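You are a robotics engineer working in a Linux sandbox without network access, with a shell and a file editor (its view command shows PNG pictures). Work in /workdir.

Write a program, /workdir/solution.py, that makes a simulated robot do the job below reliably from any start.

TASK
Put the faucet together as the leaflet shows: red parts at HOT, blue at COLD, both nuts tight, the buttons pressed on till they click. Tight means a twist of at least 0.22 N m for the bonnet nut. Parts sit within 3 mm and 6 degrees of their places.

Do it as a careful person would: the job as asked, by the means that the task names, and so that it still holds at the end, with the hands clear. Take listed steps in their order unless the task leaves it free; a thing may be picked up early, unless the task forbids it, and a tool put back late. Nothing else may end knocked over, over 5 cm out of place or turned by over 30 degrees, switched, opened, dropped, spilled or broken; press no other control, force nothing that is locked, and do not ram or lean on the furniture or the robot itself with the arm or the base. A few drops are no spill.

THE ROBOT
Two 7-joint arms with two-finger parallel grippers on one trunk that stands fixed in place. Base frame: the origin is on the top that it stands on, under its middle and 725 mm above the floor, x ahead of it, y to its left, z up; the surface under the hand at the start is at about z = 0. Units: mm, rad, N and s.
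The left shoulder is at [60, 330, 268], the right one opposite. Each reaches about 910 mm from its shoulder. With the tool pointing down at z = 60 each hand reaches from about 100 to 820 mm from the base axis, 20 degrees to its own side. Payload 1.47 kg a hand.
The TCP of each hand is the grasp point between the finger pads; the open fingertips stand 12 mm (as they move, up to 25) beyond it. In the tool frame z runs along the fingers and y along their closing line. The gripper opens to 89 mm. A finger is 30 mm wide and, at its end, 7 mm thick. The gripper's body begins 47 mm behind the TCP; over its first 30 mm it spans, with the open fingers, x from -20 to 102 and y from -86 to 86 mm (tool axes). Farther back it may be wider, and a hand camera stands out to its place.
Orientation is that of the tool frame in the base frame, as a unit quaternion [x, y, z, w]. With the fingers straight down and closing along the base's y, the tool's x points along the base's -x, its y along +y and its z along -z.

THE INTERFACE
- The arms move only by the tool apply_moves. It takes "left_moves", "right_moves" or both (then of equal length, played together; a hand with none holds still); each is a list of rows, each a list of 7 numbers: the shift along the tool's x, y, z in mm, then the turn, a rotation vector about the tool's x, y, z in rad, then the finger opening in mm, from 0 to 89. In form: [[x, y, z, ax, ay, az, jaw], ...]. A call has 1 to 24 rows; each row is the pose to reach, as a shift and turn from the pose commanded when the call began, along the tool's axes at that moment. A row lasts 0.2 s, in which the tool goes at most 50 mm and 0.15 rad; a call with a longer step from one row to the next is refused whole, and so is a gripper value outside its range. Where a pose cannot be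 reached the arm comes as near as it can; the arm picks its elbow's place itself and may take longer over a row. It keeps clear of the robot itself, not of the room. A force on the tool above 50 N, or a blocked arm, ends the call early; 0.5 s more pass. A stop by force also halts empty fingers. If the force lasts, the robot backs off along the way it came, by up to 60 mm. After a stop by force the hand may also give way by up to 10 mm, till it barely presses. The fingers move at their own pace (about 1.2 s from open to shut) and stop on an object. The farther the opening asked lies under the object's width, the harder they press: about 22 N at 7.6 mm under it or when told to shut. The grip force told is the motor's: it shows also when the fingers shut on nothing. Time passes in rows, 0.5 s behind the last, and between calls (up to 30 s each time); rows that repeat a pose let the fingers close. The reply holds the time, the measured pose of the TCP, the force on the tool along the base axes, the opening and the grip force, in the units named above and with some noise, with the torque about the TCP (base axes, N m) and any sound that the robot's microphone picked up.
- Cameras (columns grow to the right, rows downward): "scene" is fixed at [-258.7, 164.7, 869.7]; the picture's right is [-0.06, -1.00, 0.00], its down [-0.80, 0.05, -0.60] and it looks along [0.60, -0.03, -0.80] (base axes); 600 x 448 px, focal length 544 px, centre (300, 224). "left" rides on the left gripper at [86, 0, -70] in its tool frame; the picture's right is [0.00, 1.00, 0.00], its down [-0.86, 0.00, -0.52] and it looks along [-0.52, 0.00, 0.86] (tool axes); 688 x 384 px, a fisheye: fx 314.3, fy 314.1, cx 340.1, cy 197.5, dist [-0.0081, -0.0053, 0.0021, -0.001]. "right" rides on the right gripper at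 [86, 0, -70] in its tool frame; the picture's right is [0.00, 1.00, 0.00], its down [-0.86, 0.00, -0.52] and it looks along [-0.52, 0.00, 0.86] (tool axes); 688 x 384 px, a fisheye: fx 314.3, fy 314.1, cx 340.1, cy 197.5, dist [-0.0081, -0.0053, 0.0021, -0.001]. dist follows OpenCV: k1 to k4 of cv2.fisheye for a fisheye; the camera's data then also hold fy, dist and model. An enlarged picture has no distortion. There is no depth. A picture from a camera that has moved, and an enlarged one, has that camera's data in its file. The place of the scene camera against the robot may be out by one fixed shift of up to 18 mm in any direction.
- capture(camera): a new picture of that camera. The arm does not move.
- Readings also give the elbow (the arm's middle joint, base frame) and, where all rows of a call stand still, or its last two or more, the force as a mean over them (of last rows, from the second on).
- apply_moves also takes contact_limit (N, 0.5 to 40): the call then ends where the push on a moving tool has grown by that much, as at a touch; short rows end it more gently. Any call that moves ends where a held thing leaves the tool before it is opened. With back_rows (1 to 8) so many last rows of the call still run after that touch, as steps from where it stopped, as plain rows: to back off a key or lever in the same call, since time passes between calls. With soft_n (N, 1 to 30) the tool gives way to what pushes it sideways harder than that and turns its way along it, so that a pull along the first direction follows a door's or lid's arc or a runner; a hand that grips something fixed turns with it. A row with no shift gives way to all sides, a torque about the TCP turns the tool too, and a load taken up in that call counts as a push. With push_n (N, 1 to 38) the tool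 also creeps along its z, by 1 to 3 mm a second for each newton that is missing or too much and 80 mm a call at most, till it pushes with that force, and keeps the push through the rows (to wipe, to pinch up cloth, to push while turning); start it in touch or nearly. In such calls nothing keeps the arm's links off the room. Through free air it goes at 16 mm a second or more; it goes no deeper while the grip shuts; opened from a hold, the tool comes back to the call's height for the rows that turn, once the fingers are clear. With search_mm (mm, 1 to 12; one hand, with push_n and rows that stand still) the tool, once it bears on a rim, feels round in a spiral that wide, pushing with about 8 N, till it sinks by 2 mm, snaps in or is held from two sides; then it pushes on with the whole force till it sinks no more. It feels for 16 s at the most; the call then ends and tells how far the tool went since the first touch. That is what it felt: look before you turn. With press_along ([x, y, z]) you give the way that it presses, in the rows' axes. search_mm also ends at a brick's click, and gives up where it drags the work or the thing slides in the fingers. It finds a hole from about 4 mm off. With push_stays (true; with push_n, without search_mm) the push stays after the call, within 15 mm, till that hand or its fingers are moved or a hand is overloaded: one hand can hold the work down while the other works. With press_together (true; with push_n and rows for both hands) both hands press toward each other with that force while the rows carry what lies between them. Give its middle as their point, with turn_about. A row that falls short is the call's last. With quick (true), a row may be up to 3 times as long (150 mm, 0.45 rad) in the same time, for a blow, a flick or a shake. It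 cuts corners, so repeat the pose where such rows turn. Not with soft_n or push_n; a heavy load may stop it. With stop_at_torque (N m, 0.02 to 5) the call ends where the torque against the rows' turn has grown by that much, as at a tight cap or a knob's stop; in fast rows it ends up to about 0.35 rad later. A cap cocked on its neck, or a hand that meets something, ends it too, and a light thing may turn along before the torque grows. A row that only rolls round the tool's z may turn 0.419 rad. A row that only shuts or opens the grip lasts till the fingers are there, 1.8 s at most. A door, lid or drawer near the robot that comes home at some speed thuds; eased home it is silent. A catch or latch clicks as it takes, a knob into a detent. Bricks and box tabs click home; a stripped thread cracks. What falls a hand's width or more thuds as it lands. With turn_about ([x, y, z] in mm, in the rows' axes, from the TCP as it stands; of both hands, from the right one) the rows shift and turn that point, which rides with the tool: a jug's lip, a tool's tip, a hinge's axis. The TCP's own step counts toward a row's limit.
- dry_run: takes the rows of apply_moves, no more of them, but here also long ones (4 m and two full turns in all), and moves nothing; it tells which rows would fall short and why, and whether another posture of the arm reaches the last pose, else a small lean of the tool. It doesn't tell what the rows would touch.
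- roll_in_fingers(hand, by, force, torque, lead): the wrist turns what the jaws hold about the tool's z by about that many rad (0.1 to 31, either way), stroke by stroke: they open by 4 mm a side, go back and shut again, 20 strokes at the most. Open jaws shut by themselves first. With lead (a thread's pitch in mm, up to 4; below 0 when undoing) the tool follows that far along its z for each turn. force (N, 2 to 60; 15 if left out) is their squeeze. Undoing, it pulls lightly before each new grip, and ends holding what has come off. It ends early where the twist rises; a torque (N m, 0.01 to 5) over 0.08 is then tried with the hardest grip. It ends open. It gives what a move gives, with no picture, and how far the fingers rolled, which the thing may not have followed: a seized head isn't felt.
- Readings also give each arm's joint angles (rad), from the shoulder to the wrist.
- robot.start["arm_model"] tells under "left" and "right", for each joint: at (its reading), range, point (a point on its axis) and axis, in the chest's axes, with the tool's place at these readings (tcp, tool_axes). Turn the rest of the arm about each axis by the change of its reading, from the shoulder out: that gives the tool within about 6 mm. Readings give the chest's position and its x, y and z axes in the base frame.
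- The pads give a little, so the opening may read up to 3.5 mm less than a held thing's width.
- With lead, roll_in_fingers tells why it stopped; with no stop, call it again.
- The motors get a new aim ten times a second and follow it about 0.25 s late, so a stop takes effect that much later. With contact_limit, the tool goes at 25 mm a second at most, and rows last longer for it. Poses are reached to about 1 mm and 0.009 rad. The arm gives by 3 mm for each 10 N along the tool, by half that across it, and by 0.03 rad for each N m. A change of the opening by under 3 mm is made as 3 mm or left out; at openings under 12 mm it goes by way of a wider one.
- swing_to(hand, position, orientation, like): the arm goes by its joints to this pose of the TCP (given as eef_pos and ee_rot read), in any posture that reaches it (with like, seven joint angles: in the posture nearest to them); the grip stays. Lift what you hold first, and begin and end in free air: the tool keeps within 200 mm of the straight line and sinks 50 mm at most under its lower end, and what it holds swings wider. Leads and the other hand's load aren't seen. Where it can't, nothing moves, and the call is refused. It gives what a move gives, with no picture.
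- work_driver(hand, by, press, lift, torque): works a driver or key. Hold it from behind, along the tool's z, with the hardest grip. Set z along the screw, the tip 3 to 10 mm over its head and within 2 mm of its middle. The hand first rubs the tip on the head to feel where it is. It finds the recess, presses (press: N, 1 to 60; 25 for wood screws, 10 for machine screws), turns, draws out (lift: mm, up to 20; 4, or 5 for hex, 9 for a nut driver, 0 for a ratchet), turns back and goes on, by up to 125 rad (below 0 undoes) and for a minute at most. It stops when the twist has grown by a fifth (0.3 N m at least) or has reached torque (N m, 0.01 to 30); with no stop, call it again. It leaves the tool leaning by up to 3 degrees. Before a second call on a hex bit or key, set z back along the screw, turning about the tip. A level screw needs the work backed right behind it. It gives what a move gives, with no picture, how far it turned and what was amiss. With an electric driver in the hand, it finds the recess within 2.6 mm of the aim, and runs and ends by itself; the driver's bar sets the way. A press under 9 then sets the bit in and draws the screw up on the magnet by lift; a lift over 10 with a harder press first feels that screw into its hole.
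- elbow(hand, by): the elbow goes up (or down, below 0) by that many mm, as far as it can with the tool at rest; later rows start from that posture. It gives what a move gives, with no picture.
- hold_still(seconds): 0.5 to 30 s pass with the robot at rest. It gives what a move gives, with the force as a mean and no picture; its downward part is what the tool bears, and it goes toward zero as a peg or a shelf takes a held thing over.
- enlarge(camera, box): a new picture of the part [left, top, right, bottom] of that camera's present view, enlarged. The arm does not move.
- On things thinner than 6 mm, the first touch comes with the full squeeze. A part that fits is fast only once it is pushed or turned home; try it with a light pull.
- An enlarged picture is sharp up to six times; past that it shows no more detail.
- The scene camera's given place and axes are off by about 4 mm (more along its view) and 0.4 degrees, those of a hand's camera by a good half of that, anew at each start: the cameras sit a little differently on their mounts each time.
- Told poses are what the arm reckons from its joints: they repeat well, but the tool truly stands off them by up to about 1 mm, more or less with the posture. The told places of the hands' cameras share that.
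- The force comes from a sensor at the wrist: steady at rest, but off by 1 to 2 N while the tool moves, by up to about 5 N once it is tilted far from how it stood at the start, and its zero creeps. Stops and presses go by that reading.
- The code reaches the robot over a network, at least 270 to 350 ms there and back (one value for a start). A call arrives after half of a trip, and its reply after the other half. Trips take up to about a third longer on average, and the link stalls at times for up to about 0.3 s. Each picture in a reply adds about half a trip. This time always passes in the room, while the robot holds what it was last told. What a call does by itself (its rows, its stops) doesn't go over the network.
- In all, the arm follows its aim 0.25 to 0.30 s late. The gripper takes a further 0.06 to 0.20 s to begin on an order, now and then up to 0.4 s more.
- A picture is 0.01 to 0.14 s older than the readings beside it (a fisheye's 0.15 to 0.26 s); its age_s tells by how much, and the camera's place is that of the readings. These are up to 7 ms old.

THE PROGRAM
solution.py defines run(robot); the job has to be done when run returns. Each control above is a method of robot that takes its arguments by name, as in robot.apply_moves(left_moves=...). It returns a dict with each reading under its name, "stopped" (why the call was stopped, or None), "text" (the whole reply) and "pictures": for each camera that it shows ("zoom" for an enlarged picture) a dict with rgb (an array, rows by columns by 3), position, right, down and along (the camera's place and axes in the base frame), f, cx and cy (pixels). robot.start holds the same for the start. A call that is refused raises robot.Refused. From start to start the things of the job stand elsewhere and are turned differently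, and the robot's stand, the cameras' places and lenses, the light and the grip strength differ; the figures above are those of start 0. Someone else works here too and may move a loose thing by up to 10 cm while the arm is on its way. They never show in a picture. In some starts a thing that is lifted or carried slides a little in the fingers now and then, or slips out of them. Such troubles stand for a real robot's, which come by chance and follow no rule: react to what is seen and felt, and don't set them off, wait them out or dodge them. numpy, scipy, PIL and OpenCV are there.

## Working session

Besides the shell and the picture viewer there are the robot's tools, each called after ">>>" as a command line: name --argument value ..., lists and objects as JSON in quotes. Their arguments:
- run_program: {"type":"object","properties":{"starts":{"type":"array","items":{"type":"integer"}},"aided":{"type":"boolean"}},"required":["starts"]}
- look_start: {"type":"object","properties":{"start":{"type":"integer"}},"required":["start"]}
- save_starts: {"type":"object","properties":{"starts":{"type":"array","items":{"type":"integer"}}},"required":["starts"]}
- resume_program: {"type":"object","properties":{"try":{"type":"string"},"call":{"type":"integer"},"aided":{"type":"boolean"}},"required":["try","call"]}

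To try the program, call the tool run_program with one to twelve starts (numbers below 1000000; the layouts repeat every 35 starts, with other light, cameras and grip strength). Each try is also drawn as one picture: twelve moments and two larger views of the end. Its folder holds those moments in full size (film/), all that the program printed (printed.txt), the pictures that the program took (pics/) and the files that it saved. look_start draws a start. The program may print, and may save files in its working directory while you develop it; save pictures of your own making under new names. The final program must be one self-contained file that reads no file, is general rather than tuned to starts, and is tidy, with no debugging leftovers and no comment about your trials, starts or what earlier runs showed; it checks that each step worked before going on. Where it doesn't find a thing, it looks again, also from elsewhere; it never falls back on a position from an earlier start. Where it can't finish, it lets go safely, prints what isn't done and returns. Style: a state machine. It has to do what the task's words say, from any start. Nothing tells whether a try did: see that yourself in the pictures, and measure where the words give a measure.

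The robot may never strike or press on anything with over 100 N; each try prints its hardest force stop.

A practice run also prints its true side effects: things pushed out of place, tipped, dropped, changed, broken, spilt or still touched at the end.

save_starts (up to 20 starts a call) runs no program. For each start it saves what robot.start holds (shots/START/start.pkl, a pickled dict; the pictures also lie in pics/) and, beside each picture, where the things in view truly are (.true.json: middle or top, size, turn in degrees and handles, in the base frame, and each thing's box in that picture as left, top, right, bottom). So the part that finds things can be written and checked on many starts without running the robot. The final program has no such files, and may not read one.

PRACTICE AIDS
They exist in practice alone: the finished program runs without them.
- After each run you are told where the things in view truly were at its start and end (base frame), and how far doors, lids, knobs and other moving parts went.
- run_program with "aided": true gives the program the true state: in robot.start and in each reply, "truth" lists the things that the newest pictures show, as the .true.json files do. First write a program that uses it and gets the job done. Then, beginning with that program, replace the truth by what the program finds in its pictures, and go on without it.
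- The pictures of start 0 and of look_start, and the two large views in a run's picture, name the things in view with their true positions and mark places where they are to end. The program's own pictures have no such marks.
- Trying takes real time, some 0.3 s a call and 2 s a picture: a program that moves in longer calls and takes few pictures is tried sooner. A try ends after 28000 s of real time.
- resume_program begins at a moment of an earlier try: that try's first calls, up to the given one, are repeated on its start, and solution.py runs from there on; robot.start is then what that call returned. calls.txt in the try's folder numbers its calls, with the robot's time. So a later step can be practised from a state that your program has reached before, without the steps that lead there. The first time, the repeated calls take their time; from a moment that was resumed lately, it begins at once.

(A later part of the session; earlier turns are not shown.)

>>> run_program --starts '[63,98,107,86,66,106,56,60,41,48,149,65]' --aided true

```text
start 63: the program ran to its end; ended at 758 s after 299 calls; force stops 0; side effects: none; picture: runs/023_start63/film.png
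truly, at the start (base frame, mm): red cartridge middle [381.0, 395.0, 34.0], turned 9.0 degrees; cross handle middle [236.0, -148.0, 12.0], turned 41.0 degrees; blue cartridge middle [129.0, 141.0, 34.0], turned -85.0 degrees; cross handle middle [411.0, -144.0, 12.0], turned 102.0 degrees; pop-up rod middle [266.0, 454.0, 45.0], turned -93.0 degrees; bonnet nut middle [208.0, 13.0, 7.0], turned 161.0 degrees; red index button middle [397.0, 165.0, 6.0], turned -5.0 degrees; bonnet nut middle [340.0, -3.0, 7.0], turned -8.0 degrees; blue index button middle [395.0, -19.0, 6.0], turned 102.0 degrees; leaflet middle [550.0, 243.0, 133.0], turned -96.0 degrees; drilled block middle [236.0, 456.0, 20.0], turned -93.0 degrees
truly, at the end (base frame, mm): red cartridge middle [330.0, 251.0, 91.0], turned -90.0 degrees; cross handle middle [331.0, 150.0, 108.0], turned 90.0 degrees; blue cartridge middle [330.0, 149.0, 91.0], turned -90.0 degrees; cross handle middle [330.0, 251.0, 108.0], turned 180.0 degrees; pop-up rod middle [346.0, 200.0, 96.0], turned 146.0 degrees; bonnet nut middle [330.0, 251.0, 79.0], turned 172.0 degrees; red index button middle [330.0, 251.0, 126.0], turned -90.0 degrees; bonnet nut middle [330.0, 149.0, 79.0], turned 78.0 degrees; blue index button middle [330.0, 149.0, 126.0], turned -91.0 degrees; drilled block middle [236.0, 456.0, 20.0], turned -93.0 degrees
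The faucet is put together.

start 98: the program ran to its end; ended at 780 s after 323 calls; force stops 0; side effects: none; picture: runs/023_start98/film.png
truly, at the start (base frame, mm): red cartridge middle [381.0, 395.0, 34.0], turned 9.0 degrees; cross handle middle [236.0, -148.0, 12.0], turned 41.0 degrees; blue cartridge middle [129.0, 141.0, 34.0], turned -85.0 degrees; cross handle middle [411.0, -144.0, 12.0], turned 102.0 degrees; pop-up rod middle [267.0, 454.0, 45.0], turned -93.0 degrees; bonnet nut middle [208.0, 13.0, 7.0], turned 161.0 degrees; red index button middle [398.0, 165.0, 6.0], turned -5.0 degrees; bonnet nut middle [340.0, -3.0, 7.0], turned -8.0 degrees; blue index button middle [395.0, -19.0, 6.0], turned 102.0 degrees; leaflet middle [550.0, 242.0, 133.0], turned -96.0 degrees; drilled block middle [237.0, 456.0, 20.0], turned -93.0 degrees; faucet grease jar middle [630.0, 700.0, 20.0], turned -90.0 degrees
truly, at the end (base frame, mm): red cartridge middle [330.0, 251.0, 91.0], turned -90.0 degrees; cross handle middle [331.0, 150.0, 108.0], turned 0.0 degrees; blue cartridge middle [330.0, 149.0, 91.0], turned -90.0 degrees; cross handle middle [331.0, 251.0, 108.0], turned -180.0 degrees; pop-up rod middle [346.0, 200.0, 96.0], turned 87.0 degrees; bonnet nut middle [330.0, 251.0, 79.0], turned 174.0 degrees; red index button middle [330.0, 251.0, 126.0], turned -90.0 degrees; bonnet nut middle [330.0, 149.0, 79.0], turned 77.0 degrees; blue index button middle [330.0, 149.0, 126.0], turned -96.0 degrees; drilled block middle [237.0, 456.0, 20.0], turned -93.0 degrees
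Setback: the blue cartridge at COLD doesn't go down.
Setback: the fingers didn't close on the handle.
The faucet is put together.

start 107: the program ran to its end; ended at 727 s after 304 calls; force stops 0; side effects: none; picture: runs/023_start107/film.png
truly, at the start (base frame, mm): red cartridge middle [368.0, 37.0, 34.0], turned -150.0 degrees; cross handle middle [264.0, -186.0, 12.0], turned -5.0 degrees; blue cartridge middle [435.0, -324.0, 34.0], turned 158.0 degrees; cross handle middle [655.0, -348.0, 12.0], turned 134.0 degrees; pop-up rod middle [209.0, -52.0, 45.0], turned -59.0 degrees; bonnet nut middle [537.0, -295.0, 7.0], turned 118.0 degrees; red index button middle [531.0, -94.0, 6.0], turned 139.0 degrees; bonnet nut middle [484.0, -417.0, 7.0], turned -62.0 degrees; blue index button middle [614.0, -193.0, 6.0], turned 59.0 degrees; leaflet middle [591.0, 76.0, 133.0], turned -56.0 degrees; drilled block middle [184.0, -67.0, 20.0], turned -59.0 degrees
truly, at the end (base frame, mm): red cartridge middle [409.0, -84.0, 91.0], turned 135.0 degrees; cross handle middle [481.0, -156.0, 108.0], turned -135.0 degrees; blue cartridge middle [481.0, -156.0, 91.0], turned 135.0 degrees; cross handle middle [409.0, -84.0, 108.0], turned 135.0 degrees; pop-up rod middle [457.0, -109.0, 96.0], turned -165.0 degrees; bonnet nut middle [482.0, -156.0, 79.0], turned 54.0 degrees; red index button middle [409.0, -84.0, 126.0], turned 136.0 degrees; bonnet nut middle [409.0, -84.0, 79.0], turned -111.0 degrees; blue index button middle [481.0, -156.0, 126.0], turned -45.0 degrees; faucet grease jar middle [304.0, 445.0, 20.0], turned -45.0 degrees
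Setback: the fingers didn't close on the red button.
The faucet is put together.

start 86: the program ran to its end; ended at 822 s after 342 calls; force stops 0; side effects: none; picture: runs/023_start86/film.png
truly, at the start (base frame, mm): red cartridge middle [216.0, -30.0, 34.0], turned 63.0 degrees; cross handle middle [239.0, -277.0, 12.0], turned -77.0 degrees; blue cartridge middle [380.0, -84.0, 34.0], turned -78.0 degrees; cross handle middle [302.0, -516.0, 12.0], turned -3.0 degrees; pop-up rod middle [161.0, -101.0, 45.0], turned -45.0 degrees; bonnet nut middle [497.0, -355.0, 7.0], turned -94.0 degrees; red index button middle [453.0, -176.0, 6.0], turned -173.0 degrees; bonnet nut middle [476.0, -564.0, 7.0], turned 34.0 degrees; blue index button middle [592.0, -343.0, 6.0], turned 101.0 degrees; leaflet middle [558.0, -11.0, 133.0], turned -45.0 degrees; drilled block middle [140.0, -122.0, 20.0], turned -45.0 degrees
truly, at the end (base frame, mm): red cartridge middle [339.0, -155.0, 91.0], turned -45.0 degrees; cross handle middle [411.0, -227.0, 108.0], turned -45.0 degrees; blue cartridge middle [411.0, -227.0, 91.0], turned -45.0 degrees; cross handle middle [338.0, -155.0, 108.0], turned 45.0 degrees; pop-up rod middle [386.0, -178.0, 96.0], turned 151.0 degrees; bonnet nut middle [411.0, -227.0, 79.0], turned -159.0 degrees; red index button middle [339.0, -155.0, 126.0], turned 136.0 degrees; bonnet nut middle [339.0, -155.0, 79.0], turned -2.0 degrees; blue index button middle [411.0, -227.0, 126.0], turned -45.0 degrees; faucet grease jar middle [233.0, 375.0, 20.0], turned -45.0 degrees
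Setback: the nut left the fingers.
Setback: the fingers didn't close on the handle.
The faucet is put together.

start 66: the program ran to its end; ended at 703 s after 300 calls; force stops 0; side effects: none; picture: runs/023_start66/film.png
truly, at the start (base frame, mm): red cartridge middle [489.0, 5.0, 34.0], turned -106.0 degrees; cross handle middle [229.0, 126.0, 12.0], turned -176.0 degrees; blue cartridge middle [334.0, 356.0, 34.0], turned 115.0 degrees; cross handle middle [316.0, -201.0, 12.0], turned 103.0 degrees; pop-up rod middle [497.0, 218.0, 45.0], turned -142.0 degrees; bonnet nut middle [172.0, 27.0, 7.0], turned 70.0 degrees; red index button middle [401.0, -57.0, 6.0], turned 154.0 degrees; bonnet nut middle [38.0, -161.0, 7.0], turned 5.0 degrees; blue index button middle [144.0, -160.0, 6.0], turned -128.0 degrees; leaflet middle [602.0, -91.0, 133.0], turned -135.0 degrees; drilled block middle [479.0, 242.0, 20.0], turned -142.0 degrees
truly, at the end (base frame, mm): red cartridge middle [411.0, 85.0, 91.0], turned -135.0 degrees; cross handle middle [339.0, 13.0, 108.0], turned 45.0 degrees; blue cartridge middle [339.0, 13.0, 91.0], turned 45.0 degrees; cross handle middle [411.0, 85.0, 108.0], turned 45.0 degrees; pop-up rod middle [387.0, 38.0, 96.0], turned -22.0 degrees; bonnet nut middle [411.0, 85.0, 79.0], turned 115.0 degrees; red index button middle [411.0, 85.0, 126.0], turned -135.0 degrees; bonnet nut middle [339.0, 13.0, 79.0], turned 34.0 degrees; blue index button middle [339.0, 13.0, 126.0], turned -135.0 degrees; leaflet middle [602.0, -91.0, 133.0], turned -135.0 degrees
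Setback: there is no clear way for the left arm.
Setback: the nut needs another grip.
The faucet is put together.

start 106: the program ran to its end; ended at 727 s after 296 calls; force stops 0; side effects: none; picture: runs/023_start106/film.png
truly, at the start (base frame, mm): red cartridge middle [261.0, 140.0, 34.0], turned 116.0 degrees; cross handle middle [92.0, 66.0, 12.0], turned -136.0 degrees; blue cartridge middle [555.0, 72.0, 34.0], turned -99.0 degrees; cross handle middle [113.0, -85.0, 12.0], turned -32.0 degrees; pop-up rod middle [479.0, 304.0, 45.0], turned -157.0 degrees; bonnet nut middle [217.0, 92.0, 7.0], turned 6.0 degrees; red index button middle [367.0, -60.0, 6.0], turned -32.0 degrees; bonnet nut middle [219.0, -73.0, 7.0], turned -28.0 degrees; blue index button middle [332.0, -195.0, 6.0], turned 98.0 degrees; leaflet middle [642.0, -61.0, 133.0], turned -140.0 degrees; drilled block middle [468.0, 332.0, 20.0], turned -157.0 degrees
truly, at the end (base frame, mm): red cartridge middle [411.0, 86.0, 91.0], turned 45.0 degrees; cross handle middle [339.0, 14.0, 108.0], turned -135.0 degrees; cross handle middle [411.0, 86.0, 108.0], turned 45.0 degrees; pop-up rod middle [387.0, 38.0, 96.0], turned 68.0 degrees; bonnet nut middle [339.0, 13.0, 79.0], turned -103.0 degrees; red index button middle [411.0, 86.0, 126.0], turned 46.0 degrees; bonnet nut middle [411.0, 85.0, 79.0], turned -58.0 degrees; blue index button middle [339.0, 14.0, 126.0], turned -135.0 degrees; chrome polish bottle middle [247.0, -530.0, 85.0], turned -135.0 degrees
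The faucet is put together.

start 56: the program ran to its end; ended at 806 s after 333 calls; force stops 0; side effects: none; picture: runs/023_start56/film.png
truly, at the start (base frame, mm): red cartridge middle [354.0, 329.0, 34.0], turned 65.0 degrees; cross handle middle [361.0, -101.0, 12.0], turned -152.0 degrees; blue cartridge middle [355.0, 145.0, 34.0], turned -126.0 degrees; cross handle middle [115.0, 91.0, 12.0], turned 129.0 degrees; pop-up rod middle [529.0, 135.0, 45.0], turned -123.0 degrees; bonnet nut middle [325.0, -176.0, 7.0], turned -66.0 degrees; red index button middle [269.0, -201.0, 6.0], turned -32.0 degrees; bonnet nut middle [162.0, -117.0, 7.0], turned 23.0 degrees; blue index button middle [190.0, -164.0, 6.0], turned -52.0 degrees; leaflet middle [497.0, -218.0, 133.0], turned -134.0 degrees; drilled block middle [504.0, 151.0, 20.0], turned -123.0 degrees
truly, at the end (base frame, mm): red cartridge middle [341.0, 15.0, 91.0], turned 45.0 degrees; cross handle middle [268.0, -57.0, 108.0], turned 45.0 degrees; cross handle middle [341.0, 14.0, 108.0], turned -45.0 degrees; pop-up rod middle [316.0, -33.0, 96.0], turned 64.0 degrees; bonnet nut middle [268.0, -57.0, 79.0], turned -81.0 degrees; red index button middle [341.0, 15.0, 126.0], turned 45.0 degrees; bonnet nut middle [340.0, 15.0, 79.0], turned -23.0 degrees; blue index button middle [268.0, -57.0, 126.0], turned -135.0 degrees; leaflet middle [497.0, -218.0, 133.0], turned -134.0 degrees
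Setback: the blue cartridge left the fingers.
Setback: the fingers didn't close on the handle.
The faucet is put together.

start 60: the program ran to its end; ended at 671 s after 271 calls; force stops 0; side effects: none; picture: runs/023_start60/film.png
truly, at the start (base frame, mm): red cartridge middle [265.0, -149.0, 34.0], turned 65.0 degrees; cross handle middle [592.0, -468.0, 12.0], turned -11.0 degrees; blue cartridge middle [302.0, -212.0, 34.0], turned -130.0 degrees; cross handle middle [586.0, -252.0, 12.0], turned -108.0 degrees; pop-up rod middle [316.0, 46.0, 45.0], turned -40.0 degrees; bonnet nut middle [354.0, -237.0, 7.0], turned -63.0 degrees; red index button middle [539.0, -344.0, 6.0], turned 6.0 degrees; bonnet nut middle [411.0, -410.0, 7.0], turned -54.0 degrees; blue index button middle [663.0, -388.0, 6.0], turned -131.0 degrees; drilled block middle [296.0, 23.0, 20.0], turned -40.0 degrees; leaflet middle [625.0, 61.0, 133.0], turned -41.0 degrees
truly, at the end (base frame, mm): red cartridge middle [410.0, -84.0, 91.0], turned -45.0 degrees; cross handle middle [410.0, -84.0, 108.0], turned -45.0 degrees; blue cartridge middle [482.0, -156.0, 91.0], turned -45.0 degrees; cross handle middle [482.0, -156.0, 108.0], turned -135.0 degrees; pop-up rod middle [457.0, -109.0, 96.0], turned -145.0 degrees; bonnet nut middle [482.0, -156.0, 79.0], turned 42.0 degrees; red index button middle [410.0, -84.0, 126.0], turned 136.0 degrees; bonnet nut middle [409.0, -84.0, 79.0], turned -101.0 degrees; blue index button middle [482.0, -156.0, 126.0], turned -50.0 degrees; faucet grease jar middle [304.0, 445.0, 20.0], turned -45.0 degrees
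Setback: the nut needs another grip.
The faucet is put together.

start 41: the program ran to its end; ended at 710 s after 290 calls; force stops 0; side effects: none; picture: runs/023_start41/film.png
truly, at the start (base frame, mm): red cartridge middle [169.0, -165.0, 34.0], turned 174.0 degrees; cross handle middle [318.0, -350.0, 12.0], turned 90.0 degrees; blue cartridge middle [363.0, -2.0, 34.0], turned 171.0 degrees; cross handle middle [601.0, -259.0, 12.0], turned 156.0 degrees; pop-up rod middle [165.0, 80.0, 45.0], turned -26.0 degrees; bonnet nut middle [220.0, -237.0, 7.0], turned 61.0 degrees; red index button middle [428.0, -121.0, 6.0], turned -171.0 degrees; bonnet nut middle [415.0, -316.0, 7.0], turned -68.0 degrees; blue index button middle [462.0, -435.0, 6.0], turned 97.0 degrees; leaflet middle [612.0, -18.0, 133.0], turned -45.0 degrees; drilled block middle [152.0, 53.0, 20.0], turned -26.0 degrees
truly, at the end (base frame, mm): red cartridge middle [304.0, -120.0, 91.0], turned 135.0 degrees; cross handle middle [376.0, -192.0, 108.0], turned 134.0 degrees; blue cartridge middle [376.0, -192.0, 91.0], turned 135.0 degrees; cross handle middle [304.0, -119.0, 108.0], turned 135.0 degrees; pop-up rod middle [351.0, -144.0, 96.0], turned 154.0 degrees; bonnet nut middle [375.0, -192.0, 79.0], turned 119.0 degrees; red index button middle [304.0, -120.0, 126.0], turned 136.0 degrees; bonnet nut middle [303.0, -120.0, 79.0], turned -112.0 degrees; blue index button middle [376.0, -192.0, 126.0], turned -45.0 degrees
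Setback: the fingers didn't close on the nut.
The faucet is put together.

start 48: the program ran to its end; ended at 651 s after 269 calls; force stops 0; side effects: none; picture: runs/023_start48/film.png
truly, at the start (base frame, mm): red cartridge middle [205.0, 123.0, 34.0], turned 137.0 degrees; cross handle middle [330.0, -201.0, 12.0], turned 11.0 degrees; blue cartridge middle [237.0, 177.0, 34.0], turned -15.0 degrees; cross handle middle [101.0, -87.0, 12.0], turned -96.0 degrees; pop-up rod middle [574.0, 217.0, 45.0], turned -108.0 degrees; bonnet nut middle [158.0, 37.0, 7.0], turned -103.0 degrees; red index button middle [274.0, -71.0, 6.0], turned 151.0 degrees; bonnet nut middle [88.0, 122.0, 7.0], turned 172.0 degrees; blue index button middle [241.0, -95.0, 6.0], turned 25.0 degrees; drilled block middle [545.0, 226.0, 20.0], turned -108.0 degrees; leaflet middle [616.0, -78.0, 133.0], turned -131.0 degrees
truly, at the end (base frame, mm): red cartridge middle [411.0, 85.0, 91.0], turned -135.0 degrees; cross handle middle [410.0, 85.0, 108.0], turned -45.0 degrees; blue cartridge middle [339.0, 13.0, 91.0], turned 45.0 degrees; cross handle middle [339.0, 14.0, 108.0], turned -45.0 degrees; pop-up rod middle [388.0, 38.0, 96.0], turned 12.0 degrees; bonnet nut middle [411.0, 85.0, 79.0], turned -48.0 degrees; red index button middle [411.0, 85.0, 126.0], turned -134.0 degrees; bonnet nut middle [339.0, 13.0, 79.0], turned 111.0 degrees; blue index button middle [339.0, 13.0, 126.0], turned -136.0 degrees; chrome polish bottle middle [247.0, -530.0, 85.0], turned -135.0 degrees
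The faucet is put together.

start 149: the program ran to its end; ended at 873 s after 355 calls; force stops 0; side effects: none; picture: runs/023_start149/film.png
truly, at the start (base frame, mm): red cartridge middle [482.0, 366.0, 34.0], turned 74.0 degrees; cross handle middle [446.0, -60.0, 12.0], turned 109.0 degrees; blue cartridge middle [593.0, 333.0, 34.0], turned -108.0 degrees; cross handle middle [117.0, -75.0, 12.0], turned -97.0 degrees; pop-up rod middle [546.0, 219.0, 45.0], turned -133.0 degrees; bonnet nut middle [263.0, 121.0, 7.0], turned -51.0 degrees; red index button middle [234.0, -63.0, 6.0], turned -152.0 degrees; bonnet nut middle [135.0, 19.0, 7.0], turned 113.0 degrees; blue index button middle [211.0, -96.0, 6.0], turned -64.0 degrees; drilled block middle [524.0, 239.0, 20.0], turned -133.0 degrees; leaflet middle [586.0, -137.0, 133.0], turned -136.0 degrees
truly, at the end (base frame, mm): red cartridge middle [411.0, 86.0, 91.0], turned 45.0 degrees; cross handle middle [339.0, 13.0, 108.0], turned 135.0 degrees; cross handle middle [411.0, 86.0, 108.0], turned -45.0 degrees; pop-up rod middle [387.0, 38.0, 96.0], turned 104.0 degrees; bonnet nut middle [339.0, 13.0, 79.0], turned -151.0 degrees; red index button middle [411.0, 86.0, 126.0], turned -136.0 degrees; bonnet nut middle [411.0, 85.0, 79.0], turned 169.0 degrees; blue index button middle [339.0, 14.0, 126.0], turned -134.0 degrees; leaflet middle [586.0, -137.0, 133.0], turned -136.0 degrees; chrome polish bottle middle [247.0, -530.0, 85.0], turned -135.0 degrees
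The faucet is put together.

start 65: the program ran to its end; ended at 712 s after 285 calls; force stops 0; side effects: none; picture: runs/023_start65/film.png
truly, at the start (base frame, mm): red cartridge middle [259.0, 293.0, 34.0], turned -132.0 degrees; cross handle middle [191.0, 184.0, 12.0], turned -55.0 degrees; blue cartridge middle [441.0, -11.0, 34.0], turned 94.0 degrees; cross handle middle [114.0, -105.0, 12.0], turned 140.0 degrees; pop-up rod middle [573.0, 183.0, 45.0], turned -115.0 degrees; bonnet nut middle [208.0, -77.0, 7.0], turned 14.0 degrees; red index button middle [270.0, -109.0, 6.0], turned -8.0 degrees; bonnet nut middle [98.0, 20.0, 7.0], turned -137.0 degrees; blue index button middle [347.0, -173.0, 6.0], turned -177.0 degrees; drilled block middle [546.0, 196.0, 20.0], turned -115.0 degrees; leaflet middle [656.0, -88.0, 133.0], turned -135.0 degrees
truly, at the end (base frame, mm): red cartridge middle [411.0, 85.0, 91.0], turned -135.0 degrees; cross handle middle [339.0, 13.0, 108.0], turned -45.0 degrees; blue cartridge middle [339.0, 13.0, 91.0], turned -135.0 degrees; cross handle middle [411.0, 85.0, 108.0], turned -135.0 degrees; pop-up rod middle [387.0, 37.0, 96.0], turned 4.0 degrees; bonnet nut middle [411.0, 85.0, 79.0], turned -19.0 degrees; red index button middle [411.0, 85.0, 126.0], turned 46.0 degrees; bonnet nut middle [339.0, 13.0, 79.0], turned -4.0 degrees; blue index button middle [339.0, 13.0, 126.0], turned -135.0 degrees; chrome polish bottle middle [247.0, -530.0, 85.0], turned -135.0 degrees
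The faucet is put together.
```

```bash
cd /workdir/runs; for k in 98 60; do echo == $k; awk '/STATE choose blue button/{p=1} /STATE choose rod/{p=0} p' 023_start$k/log.txt | sed 's/\["\(right\|left\) joints.*//' | cut -c1-220 | head -70; done
```

```text
== 98
 681.0 STATE choose blue button at COLD
 681.0 grasp ('right', 'blue button', array([394.01, -19.31,  27.08]), array([-3.,  0.]), 0, 24.7, 4.0, 2)
 681.0 STATE pick blue button at COLD
 681.0 move right [330.7  250.4  212.35] 29.79 {}
 682.8    -> [330.8 249.8 212.1] yaw 29.7 w 30.00 f [-0.7, 0.5, 0.1] Tz -0.01 q3 0.01  
 682.8 swing right [394.01 -19.31 240.  ] [-3.  0.]
 685.7    -> [393.9 -18.5 239.9] yaw -2.7 w 30.00 f [-0.5, 0.7, 0.2] Tz -0.01 q3 -0.04  
 685.7 swing right [394.01 -19.31  93.08] [-3.  0.]
 688.0    -> [394.3 -18.9  93. ] yaw -2.7 w 30.00 f [-0.2, 1.0, 0.3] Tz -0.01 q3 -0.03  
 689.3    -> [394.3 -18.8  93. ] yaw -2.7 w 30.00 f [-0.3, 1.0, 0.2] Tz 0.00 q3 -0.03  
 689.3 zoom 55 right [394.01 -19.31   6.15]
 689.3 letter blue 0.87 12.00
 689.3 locate blue button [[393.7 -19.8   6.1] tilt 0 yaw 0.0 sup 1.00 fill 0.87 alone 1.00]
 689.3 letter blue 0.87 12.00
 689.3 move right [393.67 -19.81  27.08] 29.79 {'contact_limit': 6}
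 694.1    -> [393.6 -19.8  27.6] yaw -2.7 w 30.00 f [-0.5, 1.0, 0.0] Tz -0.01 q3 -0.02  
 694.1 move right [393.67 -19.81  27.08] 0 {}
 695.6    -> [393.6 -19.8  27.3] yaw -3.3 w 18.80 f [-0.8, 0.8, 0.1] Tz -0.01 q3 -0.02  
 696.9    -> [393.6 -19.8  27.4] yaw -3.2 w 18.80 f [-0.7, 0.9, 0.0] Tz 0.00 q3 -0.02  
 696.9 zoom 56 right [393.67 -19.81   5.85]
 696.9 gripped 0.94 [-0.37  0.1   0.  ]
 696.9 letter blue 0.62 4.00
 696.9 move right [393.67 -19.81  93.08] 0 {}
 699.5    -> [393.6 -20.   93.5] yaw -3.3 w 18.80 f [-0.3, 1.3, -0.3] Tz -0.01 q3 -0.02  
 699.5 STATE insert blue button at COLD
 699.5 swing right [393.6 -20.  183.5] [-3.32  0.26]
 700.9    -> [393.4 -19.9 183.7] yaw -3.3 w 18.80 f [-0.5, 1.0, -0.1] Tz -0.02 q3 -0.01  
 700.9 swing right [329.63 148.38 177.7 ] [172.78   0.23]
 705.0    -> [329.4 148.2 177.6] yaw 172.7 w 18.80 f [-0.7, 1.0, -0.1] Tz -0.01 q3 0.08  
 706.3    -> [329.3 148.2 177.6] yaw 172.7 w 18.80 f [-0.6, 1.0, 0.0] Tz 0.00 q3 0.08  
 706.3 zoom 57 right [329.7  148.18 156.05]
 706.3 steady 1.00 [ 0.11  0.01 -0.  ]
 706.3 letter blue 0.85 191.00
 706.3 TRUTH expected [329.59 148.2  156.05] yaw -169.0 [('cross handle', [331.0, 150.0, 108.0], 0.0, 0), ('blue cartridge', [330.0, 149.0, 91.0], -90.0, 0), ('bonnet nut', [330.0, 149.0, 79.0], 77.0, 0), ('blue index bu
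 706.3 carried [ 0.11  0.01 -0.  ] [ -0.04  -0.   -11.13]
 706.3 move right [329.63 148.41 172.7 ] 0 {}
 708.8    -> [329.3 148.4 173.2] yaw 161.9 w 18.80 f [-0.5, 0.8, 0.4] Tz 0.00 q3 0.06  
 708.8 move right [329.63 148.41 143.5 ] 0 {'contact_limit': 4}
 713.1    -> [329.5 149.  148.1] yaw 161.5 w 18.80 f [-0.5, 0.7, 1.1] Tz 0.00 q3 0.02 stopped in row 16 (right hand): the force on the tool changed by as much as was asked; the commanded pose now lies on the row's line, 
 713.1 excess -0.40
 713.1 STATE click blue button at COLD
 713.1 move right [329.5 149.  148.1] 0 {'push_n': 9}
 714.7    -> [329.1 149.  146.9] yaw 161.5 w 18.80 f [-2.8, -0.8, 8.3] Tz -0.01 q3 0.02  ['heard: snap']
 714.7 heard heard: snap
 714.7 STATE check blue button at COLD
 714.7 move right [329.1 149.  146.9] 29.80 {}
 716.4    -> [329.  149.  146.8] yaw 161.5 w 30.00 f [-0.4, 0.7, 0.0] Tz -0.02 q3 0.02  
 716.4 move right [329.1  149.   217.01] 29.80 {}
 718.0    -> [329.1 148.1 212.2] yaw 161.4 w 30.00 f [-0.4, 1.0, 0.1] Tz -0.02 q3 0.04  
 718.0 TRUTH expected [329.93 148.44 126.95] yaw 180.0 [('cross handle', [331.0, 150.0, 108.0], 0.0, 0), ('blue cartridge', [330.0, 149.0, 91.0], -90.0, 0), ('bonnet nut', [330.0, 149.0, 79.0], 77.0, 0), ('blue index but
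 718.0 move right [329.1 148.1 212.2] 0 {}
 720.1    -> [329.1 148.1 211.9] yaw 161.4 w 0.00 f [-0.3, 0.9, -0.1] Tz -0.02 q3 0.04  
 720.1 move right [329.93 148.44 216.6 ] 0 {}
 721.2    -> [330.4 148.5 216.7] yaw 161.5 w 0.00 f [-0.7, 0.9, 0.0] Tz 0.00 q3 0.04  
 721.2 move right [329.93 148.44 152.6 ] 0 {'contact_limit': 3}
 725.6    -> [330.3 148.5 155.2] yaw 161.5 w 0.00 f [-0.5, 0.3, 0.8] Tz -0.01 q3 0.05 stopped in row 17 (right hand): the force on the tool changed by as much as was asked; the commanded pose now lies on the row's line, 
 725.6 check blue button felt -1.40
 725.6 move right [330.3 148.5 212.4] 0 {}
 727.0    -> [330.6 148.2 212.8] yaw 161.4 w 0.00 f [-0.3, 0.9, 0.0] Tz -0.01 q3 0.07  
== 60
 580.6 STATE choose blue button at COLD
 580.6 grasp ('right', 'blue button', array([ 660.9 , -388.49,   27.08]), array([-7.,  0.]), 0, 85.3, 4.0, 2)
 580.6 STATE pick blue button at COLD
 580.6 move right [409.9  -83.9  212.37] 29.75 {}
 582.4    -> [410.  -83.5 212.5] yaw 121.3 w 30.00 f [-0.2, -0.4, -0.3] Tz -0.02 q3 0.05  
 582.4 swing right [ 657.39 -388.15  240.  ] [-7.  0.]
 585.3    -> [ 657.4 -388.4  240.2] yaw -7.2 w 30.00 f [-0.1, -0.3, 0.1] Tz -0.01 q3 -0.02  
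 585.3 swing right [ 660.9  -388.49   93.08] [-7.  0.]
 586.8    -> [ 661.  -388.    92.5] yaw -7.1 w 30.00 f [0.0, -0.3, -0.5] Tz -0.01 q3 -0.02  
 588.1    -> [ 661.2 -388.4   93.3] yaw -7.1 w 30.00 f [-0.1, -0.6, -0.1] Tz -0.01 q3 -0.02  
 588.1 zoom 42 right [ 660.9  -388.49    6.15]
 588.1 letter blue 0.91 138.00
 588.1 locate blue button [[ 663.  -388.1    6.2] tilt 0 yaw 0.0 sup 1.00 fill 0.90 alone 1.00]
 588.1 letter blue 0.91 138.00
 588.1 move right [ 662.95 -388.11   27.08] 29.75 {'contact_limit': 6}
 592.9    -> [ 663.  -388.2   26.9] yaw -7.1 w 30.00 f [-0.1, -0.4, 0.0] Tz -0.01 q3 -0.02  
 592.9 move right [ 662.95 -388.11   27.08] 0 {}
 594.4    -> [ 663.  -388.3   27. ] yaw -7.1 w 18.40 f [0.0, -0.3, 0.0] Tz -0.01 q3 -0.02  
 595.7    -> [ 663.  -388.3   27. ] yaw -7.1 w 18.40 f [-0.1, -0.2, 0.1] Tz -0.01 q3 -0.02  
 595.7 zoom 43 right [ 662.98 -388.3     6.25]
 595.7 gripped 0.95 [0.08 0.12 0.  ]
 595.7 letter blue 0.76 145.00
 595.7 move right [ 662.95 -388.11   93.08] 0 {}
 598.2    -> [ 663.3 -387.9   93.1] yaw -7.1 w 18.40 f [0.1, -0.5, -0.3] Tz -0.02 q3 -0.02  
 598.2 STATE insert blue button at COLD
 598.2 swing right [ 481.49 -155.94  176.9 ] [73.04  0.11]
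 600.5    -> [ 481.4 -155.8  177.6] yaw 73.2 w 18.40 f [-0.2, -0.5, -0.4] Tz -0.01 q3 0.05  
 601.9    -> [ 481.8 -156.   177.5] yaw 73.0 w 18.40 f [-0.1, -0.3, -0.3] Tz -0.01 q3 0.05  
 601.9 zoom 44 right [ 481.44 -155.79  156.85]
 601.9 steady 1.00 [-0.05  0.4  -0.  ]
 601.9 letter blue 0.52 235.00
 601.9 TRUTH expected [ 481.81 -155.96  156.85] yaw -134.7 [('blue cartridge', [482.0, -156.0, 91.0], -45.0, 0), ('cross handle', [482.0, -156.0, 108.0], -135.0, 0), ('bonnet nut', [482.0, -156.0, 79.0], 42.0, 0), ('blue
 601.9 carried [-0.05  0.4  -0.  ] [0. 0. 0.]
 601.9 move right [ 481.52 -155.97  171.8 ] 0 {}
 604.1    -> [ 481.8 -156.   172. ] yaw 73.0 w 18.40 f [-0.2, -0.5, -0.1] Tz -0.01 q3 0.05  
 604.1 move right [ 481.52 -155.97  142.6 ] 0 {'contact_limit': 4}
 608.3    -> [ 482.5 -155.8  147.9] yaw 73.0 w 18.40 f [-0.2, -0.6, 0.6] Tz -0.01 q3 0.05 stopped in row 16 (right hand): the force on the tool changed by as much as was asked; the commanded pose now lies on the row's li
 608.3 excess 0.30
 608.3 STATE click blue button at COLD
 608.3 move right [ 482.5 -155.8  147.9] 0 {'push_n': 9}
 609.9    -> [ 482.2 -156.3  146.8] yaw 73.0 w 18.40 f [-2.8, -2.0, 9.1] Tz -0.01 q3 0.05  ['heard: snap']
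 609.9 heard heard: snap
 609.9 STATE check blue button at COLD
 609.9 move right [ 482.2 -156.3  146.8] 29.40 {}
 611.6    -> [ 482.2 -156.3  146.8] yaw 73.0 w 28.80 f [0.0, -0.4, -0.3] Tz -0.01 q3 0.05  
 611.6 move right [ 482.2 -156.3  217. ] 29.40 {}
 613.1    -> [ 481.8 -155.9  212.6] yaw 73.2 w 28.80 f [-0.3, -0.3, -0.1] Tz -0.01 q3 0.06  
 613.1 TRUTH expected [ 481.61 -155.95  126.95] yaw -134.8 [('blue cartridge', [482.0, -156.0, 91.0], -45.0, 0), ('cross handle', [482.0, -156.0, 108.0], -135.0, 0), ('bonnet nut', [482.0, -156.0, 79.0], 42.0, 0), ('blue
 613.1 move right [ 481.8 -155.9  212.6] 0 {}
 615.1    -> [ 481.7 -155.9  212.3] yaw 73.0 w 0.00 f [-0.2, -0.3, -0.2] Tz -0.01 q3 0.06  
 615.1 move right [ 481.61 -155.95  216.6 ] 0 {}
 616.2    -> [ 481.7 -155.6  216.4] yaw 73.0 w 0.00 f [0.1, -0.3, -0.5] Tz -0.02 q3 0.06  
 616.2 move right [ 481.61 -155.95  152.6 ] 0 {'contact_limit': 3}
 620.5    -> [ 481.3 -155.8  156.6] yaw 73.0 w 0.00 f [-0.6, -0.6, 0.5] Tz 0.00 q3 0.06 stopped in row 17 (right hand): the force on the tool changed by as much as was asked; the commanded pose now lies on the row's line
 620.5 check blue button felt -0.00
 620.5 move right [ 481.3  -155.8   212.39] 0 {}
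 621.9    -> [ 481.2 -156.1  212.5] yaw 73.0 w 0.00 f [-0.1, -0.3, -0.5] Tz -0.01 q3 0.07  
```

```bash
cd /workdir/runs; awk '/STATE choose blue cartridge/{p=1} /STATE choose nut/{p=0} p' 023_start98/log.txt | sed 's/\["\(right\|left\) joints.*//' | cut -c1-220 | head -120
```

```text
 175.7 STATE choose blue cartridge at COLD
 175.7 grasp ('right', 'blue cartridge', array([126.12, 142.35,  70.  ]), array([95.58,  0.  ]), 0, 23.6, 15.0, 24)
 175.7 STATE pick blue cartridge at COLD
 175.7 move right [ 319.71 -479.9   420.  ] 22.00 {}
 177.2    -> [ 319.9 -480.2  420. ] yaw -29.9 w 21.50 f [-0.3, 0.0, 0.1] Tz 0.00 q3 -0.01  
 177.2 swing left [-30.4 842.2 480. ] [100.   0.]
 181.4    -> [-29.4 841.8 480.8] yaw 100.0 w 0.00 f [0.1, 0.2, 0.2] Tz -0.01 q3 -0.06  
 181.4 swing right [ 335.65 -281.28  460.  ] [16.84  0.  ]
 183.6    -> [ 335.5 -280.7  460. ] yaw 17.0 w 21.50 f [-0.1, 0.0, 0.0] Tz 0.01 q3 0.01  
 183.6 swing right [126.12 142.35 136.  ] [95.58  0.  ]
 186.1    -> [125.9 142.  135.3] yaw 95.5 w 21.50 f [-0.8, -0.8, -0.1] Tz 0.00 q3 -0.03  
 187.4    -> [126.3 142.6 135.7] yaw 95.5 w 21.50 f [-0.6, 0.1, 0.1] Tz 0.00 q3 -0.03  
 187.4 zoom 32 right [126.12 142.35  34.5 ]
 187.4 locate blue cartridge [[128.6 140.1  34.5] tilt 0 yaw 94.8 sup 0.97 fill 0.70 alone 1.00]
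 187.4 move right [128.63 140.09  70.  ] 22.00 {'contact_limit': 6}
 192.6    -> [128.9 140.1  69.5] yaw 95.0 w 21.50 f [-0.4, 0.3, -0.2] Tz 0.01 q3 -0.01  
 192.6 move right [128.63 140.09  70.  ] 0 {}
 194.2    -> [128.9 140.1  69.6] yaw 95.0 w 8.00 f [-0.4, 0.2, 0.1] Tz 0.01 q3 -0.01  
 195.6    -> [128.9 140.1  69.6] yaw 95.0 w 8.00 f [-0.4, 0.2, -0.1] Tz 0.01 q3 -0.01  
 195.6 zoom 33 right [129.   140.12  34.6 ]
 195.6 gripped 0.77 [0.35 0.08 0.  ]
 195.6 lugs -8.64
 195.6 move right [128.63 140.09 136.  ] 0 {}
 197.9    -> [128.7 140.  136.1] yaw 95.0 w 8.00 f [-0.5, 0.2, -0.5] Tz 0.01 q3 0.00  
 197.9 STATE insert blue cartridge at COLD
 197.9 swing right [128.7 140.  181.1] [95.03  0.16]
 199.2    -> [128.8 140.  181.4] yaw 95.0 w 8.00 f [-0.3, 0.4, -0.1] Tz 0.00 q3 0.01  
 199.2 swing right [329.86 148.08 219.5 ] [89.99  0.01]
 200.8    -> [330.7 148.1 219.5] yaw 89.8 w 8.00 f [-0.4, 0.2, -0.3] Tz -0.01 q3 -0.00  
 202.1    -> [329.8 147.7 219.4] yaw 89.8 w 8.00 f [-0.7, 0.2, -0.3] Tz 0.01 q3 -0.00  
 202.1 zoom 34 right [330.78 148.56 184.5 ]
 202.1 steady 0.45 [-0.68 -0.6  -0.  ]
 202.1    option 0.64 [[330.1 148.6 179.8] tilt 0 yaw 89.8 sup 0.60 fill 0.62 alone 0.96] [-0.01 -0.68  4.74]
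 202.1    option 0.80 [[329.7 145.9 173.8] tilt 6 yaw 89.8 sup 0.86 fill 0.82 alone 0.95] [-0.03 -1.02 10.84]
 202.1    option 0.67 [[329.7 146.9 173.2] tilt 4 yaw 89.8 sup 0.69 fill 0.83 alone 0.96] [-0.03 -1.03 11.35]
 202.1    option 0.80 [[329.7 145.9 173.8] tilt 6 yaw 89.8 sup 0.85 fill 0.82 alone 0.95] [-0.03 -1.04 10.84]
 202.1    option 0.71 [[329.7 145.1 169.9] tilt 8 yaw 89.8 sup 0.79 fill 0.82 alone 0.94] [-0.04 -1.07 14.83]
 202.1    option 0.60 [[329.8 144.4 167.7] tilt 9 yaw 89.8 sup 0.70 fill 0.80 alone 0.88] [-0.06 -0.96 17.17]
 202.1    option 0.76 [[329.7 145.5 171.5] tilt 0 yaw 89.8 sup 0.83 fill 0.83 alone 0.95] [-3.17 -1.11 13.01]
 202.1    option 0.66 [[329.7 144.4 169.7] tilt 2 yaw 89.8 sup 0.75 fill 0.84 alone 0.94] [-4.89 -1.05 14.83]
 202.1    option 0.72 [[329.6 145.7 173.4] tilt 6 yaw 89.8 sup 0.87 fill 0.81 alone 0.95] [-0.29 -1.13 11.2 ]
 202.1    option 0.60 [[329.6 146.5 171.9] tilt 9 yaw 89.8 sup 0.79 fill 0.81 alone 0.94] [ 1.8  -1.19 12.85]
 202.1 lugs 5.80
 202.1 TRUTH expected [329.74 145.87 173.79] yaw 179.8 [('blue cartridge', [330.0, 148.0, 175.0], -90.0, 1)]
 202.1 carried [-0.03 -1.02 10.84] [  4.75  -4.76 -89.91]
 202.1 swing right [327.07 148.39 230.05] [-0.01  6.05]
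 207.7    -> [327.3 147.9 229.6] yaw -0.0 w 8.00 f [-0.3, 0.1, -0.6] Tz 0.00 q3 -0.04  
 207.7 move right [327.07 148.39 180.25] 0 {}
 209.0    -> [327.4 148.5 180.9] yaw 0.1 w 8.00 f [-0.9, 0.3, -0.2] Tz 0.00 q3 -0.03  
 209.0 move right [327.07 148.39 131.25] 0 {'contact_limit': 4}
 211.8    -> [327.3 148.4 158.2] yaw 0.1 w 8.00 f [-0.6, 0.5, 0.5] Tz 0.00 q3 -0.03 stopped in row 10 (right hand): the force on the tool changed by as much as was asked; the commanded pose now lies on the row's line, as
 211.8 excess 21.95
 211.8 move right [327.3 148.4 158.2] 0 {'push_n': 8, 'search_mm': 4}
 229.3    -> [322.3 148.  155.6] yaw 0.1 w 8.00 f [-0.2, 1.8, 6.8] Tz 0.02 q3 -0.01  ['the right tool went since the first touch: [-5.1, -1.1, -2.7]']
 229.3 excess after search 19.37
 229.3 move right [322.3 148.  155.6] 0 {'contact_limit': 6}
 230.3    -> [322.3 148.4 155.5] yaw 0.2 w 8.00 f [-0.7, 1.0, 6.6] Tz 0.01 q3 -0.01  
 230.3 SETBACK the blue cartridge at COLD doesn't go down
 230.3 STATE recover blue cartridge at COLD
 230.3 move right [322.3  148.   230.05] 0 {}
 231.8    -> [322.5 145.8 224.8] yaw 0.1 w 8.00 f [-0.4, 0.4, -0.2] Tz -0.01 q3 0.00  
 231.8 STATE insert blue cartridge at COLD
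 233.2    -> [322.7 146.  224.8] yaw 0.1 w 8.00 f [-0.4, 0.5, -0.1] Tz -0.01 q3 0.00  
 233.2 zoom 35 right [325.1  145.49 179.23]
 233.2 steady 0.52 [ 1.13 -0.17  0.  ]
 233.2    option 0.61 [[325.1 145.8 176.1] tilt 1 yaw 90.1 sup 0.56 fill 0.81 alone 0.86] [-0.31 -0.35  3.12]
 233.2    option 0.60 [[325.1 146.1 175.9] tilt 1 yaw 90.1 sup 0.55 fill 0.80 alone 0.87] [-0.33 -0.6   3.34]
 233.2    option 0.64 [[325.1 146.  172.4] tilt 1 yaw 90.1 sup 0.60 fill 0.78 alone 0.86] [-0.68 -0.6   6.76]
 233.2    option 0.69 [[325.8 145.6 178.1] tilt 1 yaw 90.1 sup 0.67 fill 0.79 alone 0.87] [-0.11 -0.15  1.09]
 233.2    option 0.69 [[326.3 145.9 177.8] tilt 2 yaw 90.1 sup 0.67 fill 0.78 alone 0.87] [-0.14 -0.43  1.43]
 233.2    option 0.69 [[325.9 145.9 175.7] tilt 2 yaw 90.1 sup 0.66 fill 0.79 alone 0.87] [-0.35 -0.47  3.53]
 233.2    option 0.59 [[327.8 145.5 175.4] tilt 6 yaw 90.1 sup 0.59 fill 0.67 alone 0.85] [-0.39 -0.02  3.96]
 233.2    option 0.68 [[325.9 145.9 175.7] tilt 2 yaw 90.1 sup 0.65 fill 0.80 alone 0.87] [-0.35 -0.44  3.52]
 233.2    option 0.67 [[325.3 145.9 173.1] tilt 0 yaw 90.1 sup 0.64 fill 0.79 alone 0.88] [-0.61 -0.51  6.07]
 233.2    option 0.82 [[326.7 145.6 179.2] tilt 11 yaw 90.1 sup 0.92 fill 0.76 alone 0.96] [-3.53 -0.07  0.17]
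 233.2    option 0.51 [[321.8 145.8 166.8] tilt 12 yaw 90.1 sup 0.61 fill 0.79 alone 0.82] [-10.13  -0.46  12.01]
 233.2    option 0.44 [[320.1 145.6 167.7] tilt 17 yaw 90.1 sup 0.56 fill 0.75 alone 0.94] [-13.71  -0.23  11.29]
 233.2    option 0.82 [[326.2 145.6 178.3] tilt 12 yaw 90.1 sup 0.92 fill 0.77 alone 0.96] [-4.36 -0.11  1.08]
 233.2 lugs 11.97
 233.2 TRUTH expected [326.23 145.59 178.26] yaw -179.8 [('blue cartridge', [329.0, 146.0, 183.0], -180.0, 10)]
 233.2 carried [-4.36 -0.11  1.08] [ -0.02   9.53 -90.14]
 233.2 swing right [329.9  154.5  230.77] [89.99  6.08]
 238.7    -> [330.1 154.8 230.9] yaw 90.2 w 8.00 f [-0.2, 0.5, 0.3] Tz 0.00 q3 0.08  
 238.7 move right [329.9  154.5  180.97] 0 {}
 239.9    -> [330.5 154.4 181.2] yaw 90.2 w 8.00 f [-0.3, 0.2, 0.0] Tz 0.01 q3 0.03  
 239.9 move right [329.9  154.5  131.97] 0 {'contact_limit': 4}
 243.2    -> [330.  154.5 156.5] yaw 90.2 w 8.00 f [-0.6, -0.1, -0.2] Tz 0.00 q3 0.04 stopped in row 12 (right hand): the force on the tool changed by as much as was asked; the commanded pose now lies on the row's line, 
 243.2 excess 19.55
 243.2 move right [330.  154.5 156.5] 0 {'push_n': 8, 'search_mm': 4}
 246.8    -> [330.1 151.9 133.4] yaw 90.1 w 8.00 f [-0.7, 0.2, 0.5] Tz 0.02 q3 0.04 stopped in row 3 (right hand): it sank and bears again, or is held from two sides; the commanded pose is now the measured one ['the righ
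 246.8 excess after search -3.62
 246.8 move right [330.1 151.9 133.4] 0 {'contact_limit': 6}
 247.8    -> [329.8 152.  133.5] yaw 90.2 w 8.00 f [-0.8, 0.5, 0.8] Tz 0.02 q3 0.04  
 247.8 STATE check blue cartridge at COLD
 247.8 move right [330.1 151.9 133.4] 22.00 {}
 249.3    -> [329.9 152.  133.4] yaw 90.2 w 22.00 f [-0.6, 0.4, 0.1] Tz 0.01 q3 0.04  
 249.3 move right [330.1  151.9  211.65] 22.00 {}
 250.9    -> [329.3 151.7 211.6] yaw 90.1 w 22.00 f [-0.6, 0.2, -0.3] Tz 0.00 q3 0.06  
 250.9 TRUTH expected [329.93 148.44  90.7 ] yaw -90.0 [('blue cartridge', [330.0, 149.0, 91.0], -90.0, 0)]
 250.9 move right [330.1  151.9  211.65] 0 {}
 252.9    -> [329.4 151.9 211.5] yaw 90.1 w 0.00 f [-0.6, 0.3, -0.1] Tz 0.01 q3 0.06  
 252.9 move right [329.93 148.44 209.5 ] 0 {}
 253.9    -> [329.4 148.2 209.2] yaw 89.8 w 0.00 f [-0.4, 0.4, -0.3] Tz -0.01 q3 0.06  
 253.9 move right [329.93 148.44 145.5 ] 0 {'contact_limit': 3}
 258.4    -> [330.3 148.4 148.4] yaw 90.2 w 0.00 f [-0.9, 0.1, 0.7] Tz 0.00 q3 0.07 stopped in row 17 (right hand): the force on the tool changed by as much as was asked; the commanded pose now lies on the row's line, as
 258.4 check blue cartridge felt -1.10
 258.4 move right [330.3  148.4  212.32] 0 {}
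 259.9    -> [330.2 148.3 212.6] yaw 90.2 w 0.00 f [-0.6, -0.1, -0.1] Tz -0.01 q3 0.08  
```

```bash
cd /workdir/dev; python3 zs.py 023_start98:55 023_start98:56 023_start98:57 023_start60:42 023_start60:43 023_start60:44 023_start98:33 023_start98:34 023_start98:35; grep -h "TRUTH.*index" ../runs/023_start98/log.txt | tail -3 | cut -c1-420; cat zs.py devlog.py
```

```text
 672.1 TRUTH expected [329.96 250.04 126.95] yaw -0.0 [('red cartridge', [330.0, 251.0, 91.0], -90.0, 0), ('cross handle', [331.0, 251.0, 108.0], -180.0, 0), ('bonnet nut', [330.0, 251.0, 79.0], 174.0, 0), ('red index button', [330.0, 251.0, 126.0], -90.0, 0)]
 706.3 TRUTH expected [329.59 148.2  156.05] yaw -169.0 [('cross handle', [331.0, 150.0, 108.0], 0.0, 0), ('blue cartridge', [330.0, 149.0, 91.0], -90.0, 0), ('bonnet nut', [330.0, 149.0, 79.0], 77.0, 0), ('blue index button', [330.0, 149.0, 156.0], -82.0, 0)]
 718.0 TRUTH expected [329.93 148.44 126.95] yaw 180.0 [('cross handle', [331.0, 150.0, 108.0], 0.0, 0), ('blue cartridge', [330.0, 149.0, 91.0], -90.0, 0), ('bonnet nut', [330.0, 149.0, 79.0], 77.0, 0), ('blue index button', [330.0, 149.0, 126.0], -96.0, 0)]
"""zs.py run:n run:n ... -> pics/z.png"""
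from lib import *
ims=[]; cache={}
for a in sys.argv[1:]:
    run,n=a.split(':')
    if run not in cache: cache[run]={z['n']:z for z in zooms(run)}
    z=cache[run][int(n)]; v,h=zview(z); s=420 if len(sys.argv)>3 else 640
    im=cv2.resize(gam(v.rgb,.8),(s,s),interpolation=cv2.INTER_AREA); cv2.putText(im,a,(3,14),0,.5,(255,255,0),1,cv2.LINE_AA); ims.append(im)
save('z',tile(ims,min(4,len(ims)) if len(ims)!=6 else 3))
import pickle, os, time
np.set_printoptions(precision=2, suppress=True, linewidth=220)
_LOG = {"file": None, "t": 0.0, "zooms": [], "job": None, "n": 0}
_T0 = time.time()
def note(*a):
    _LOG["lines"] = _LOG.get("lines", 0) + 1
    if "DEVLOG" not in os.environ and (time.time() - _T0 > 4200 or _LOG["lines"] > 30000): raise SystemExit("watchdog")
    if _LOG["file"] is None: _LOG["file"] = open(os.environ.get("DEVLOG", "log.txt"), "w")
    f = lambda x: "%.2f" % x if isinstance(x, (float, np.floating)) else str(x)
    _LOG["file"].write("%6.1f " % _LOG["t"] + " ".join(map(f, a)) + "\n"); _LOG["file"].flush()
def log_start(job): _LOG["job"] = job
def log_reply(arm, r):
    _LOG["t"] = r.get("time_s", _LOG["t"]); n = arm.name
    std = ("time_s", "left_", "right_", "chest", "stopped", "stops so far", "left joints", "right joints")
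    extra = [l for l in r.get("text", "").split("\n") if l and not l.startswith(std)][:4]
    note("   ->", arm.tool.origin, "yaw %.1f" % math.degrees(yaw_of(arm.tool.axes)), "w", arm.width, "f", r[n + "_wrist_force"], "Tz", r[n + "_torque"][2], "q3", arm.joints[2], (r.get("stopped") or "")[:160], [e[:150] for e in extra] or "")
def log_zoom(arm, pic, point):
    _LOG["n"] += 1
    note("zoom", _LOG["n"], arm.name, np.asarray(point))
    _LOG["zooms"].append(dict(n=_LOG["n"], arm=arm.name, tool=(arm.tool.origin, arm.tool.axes), width=arm.width, err=arm.mount_error, mount=(arm.mount.origin, arm.mount.axes), point=np.asarray(point),
        held=arm.held and (arm.held.kind.name, arm.held.paint, arm.in_hand.origin, arm.in_hand.axes), position=np.array(pic["position"])))
    pickle.dump(_LOG["zooms"], open("zooms.pkl", "wb"))
def log_truth(arm, part, expected):
    if "truth" not in arm.robot.start: return
    mid = expected.world(part.kind.shape.middle)
    T = arm.robot.capture(camera=arm.name).get("truth", [])
    note("TRUTH expected", mid, "yaw %.1f" % math.degrees(bearing(expected.axes[:, 0])), [(t["name"], t["centre"], t["yaw"], t["tilt"]) for t in T if apart(t["centre"], mid) < 25])
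```

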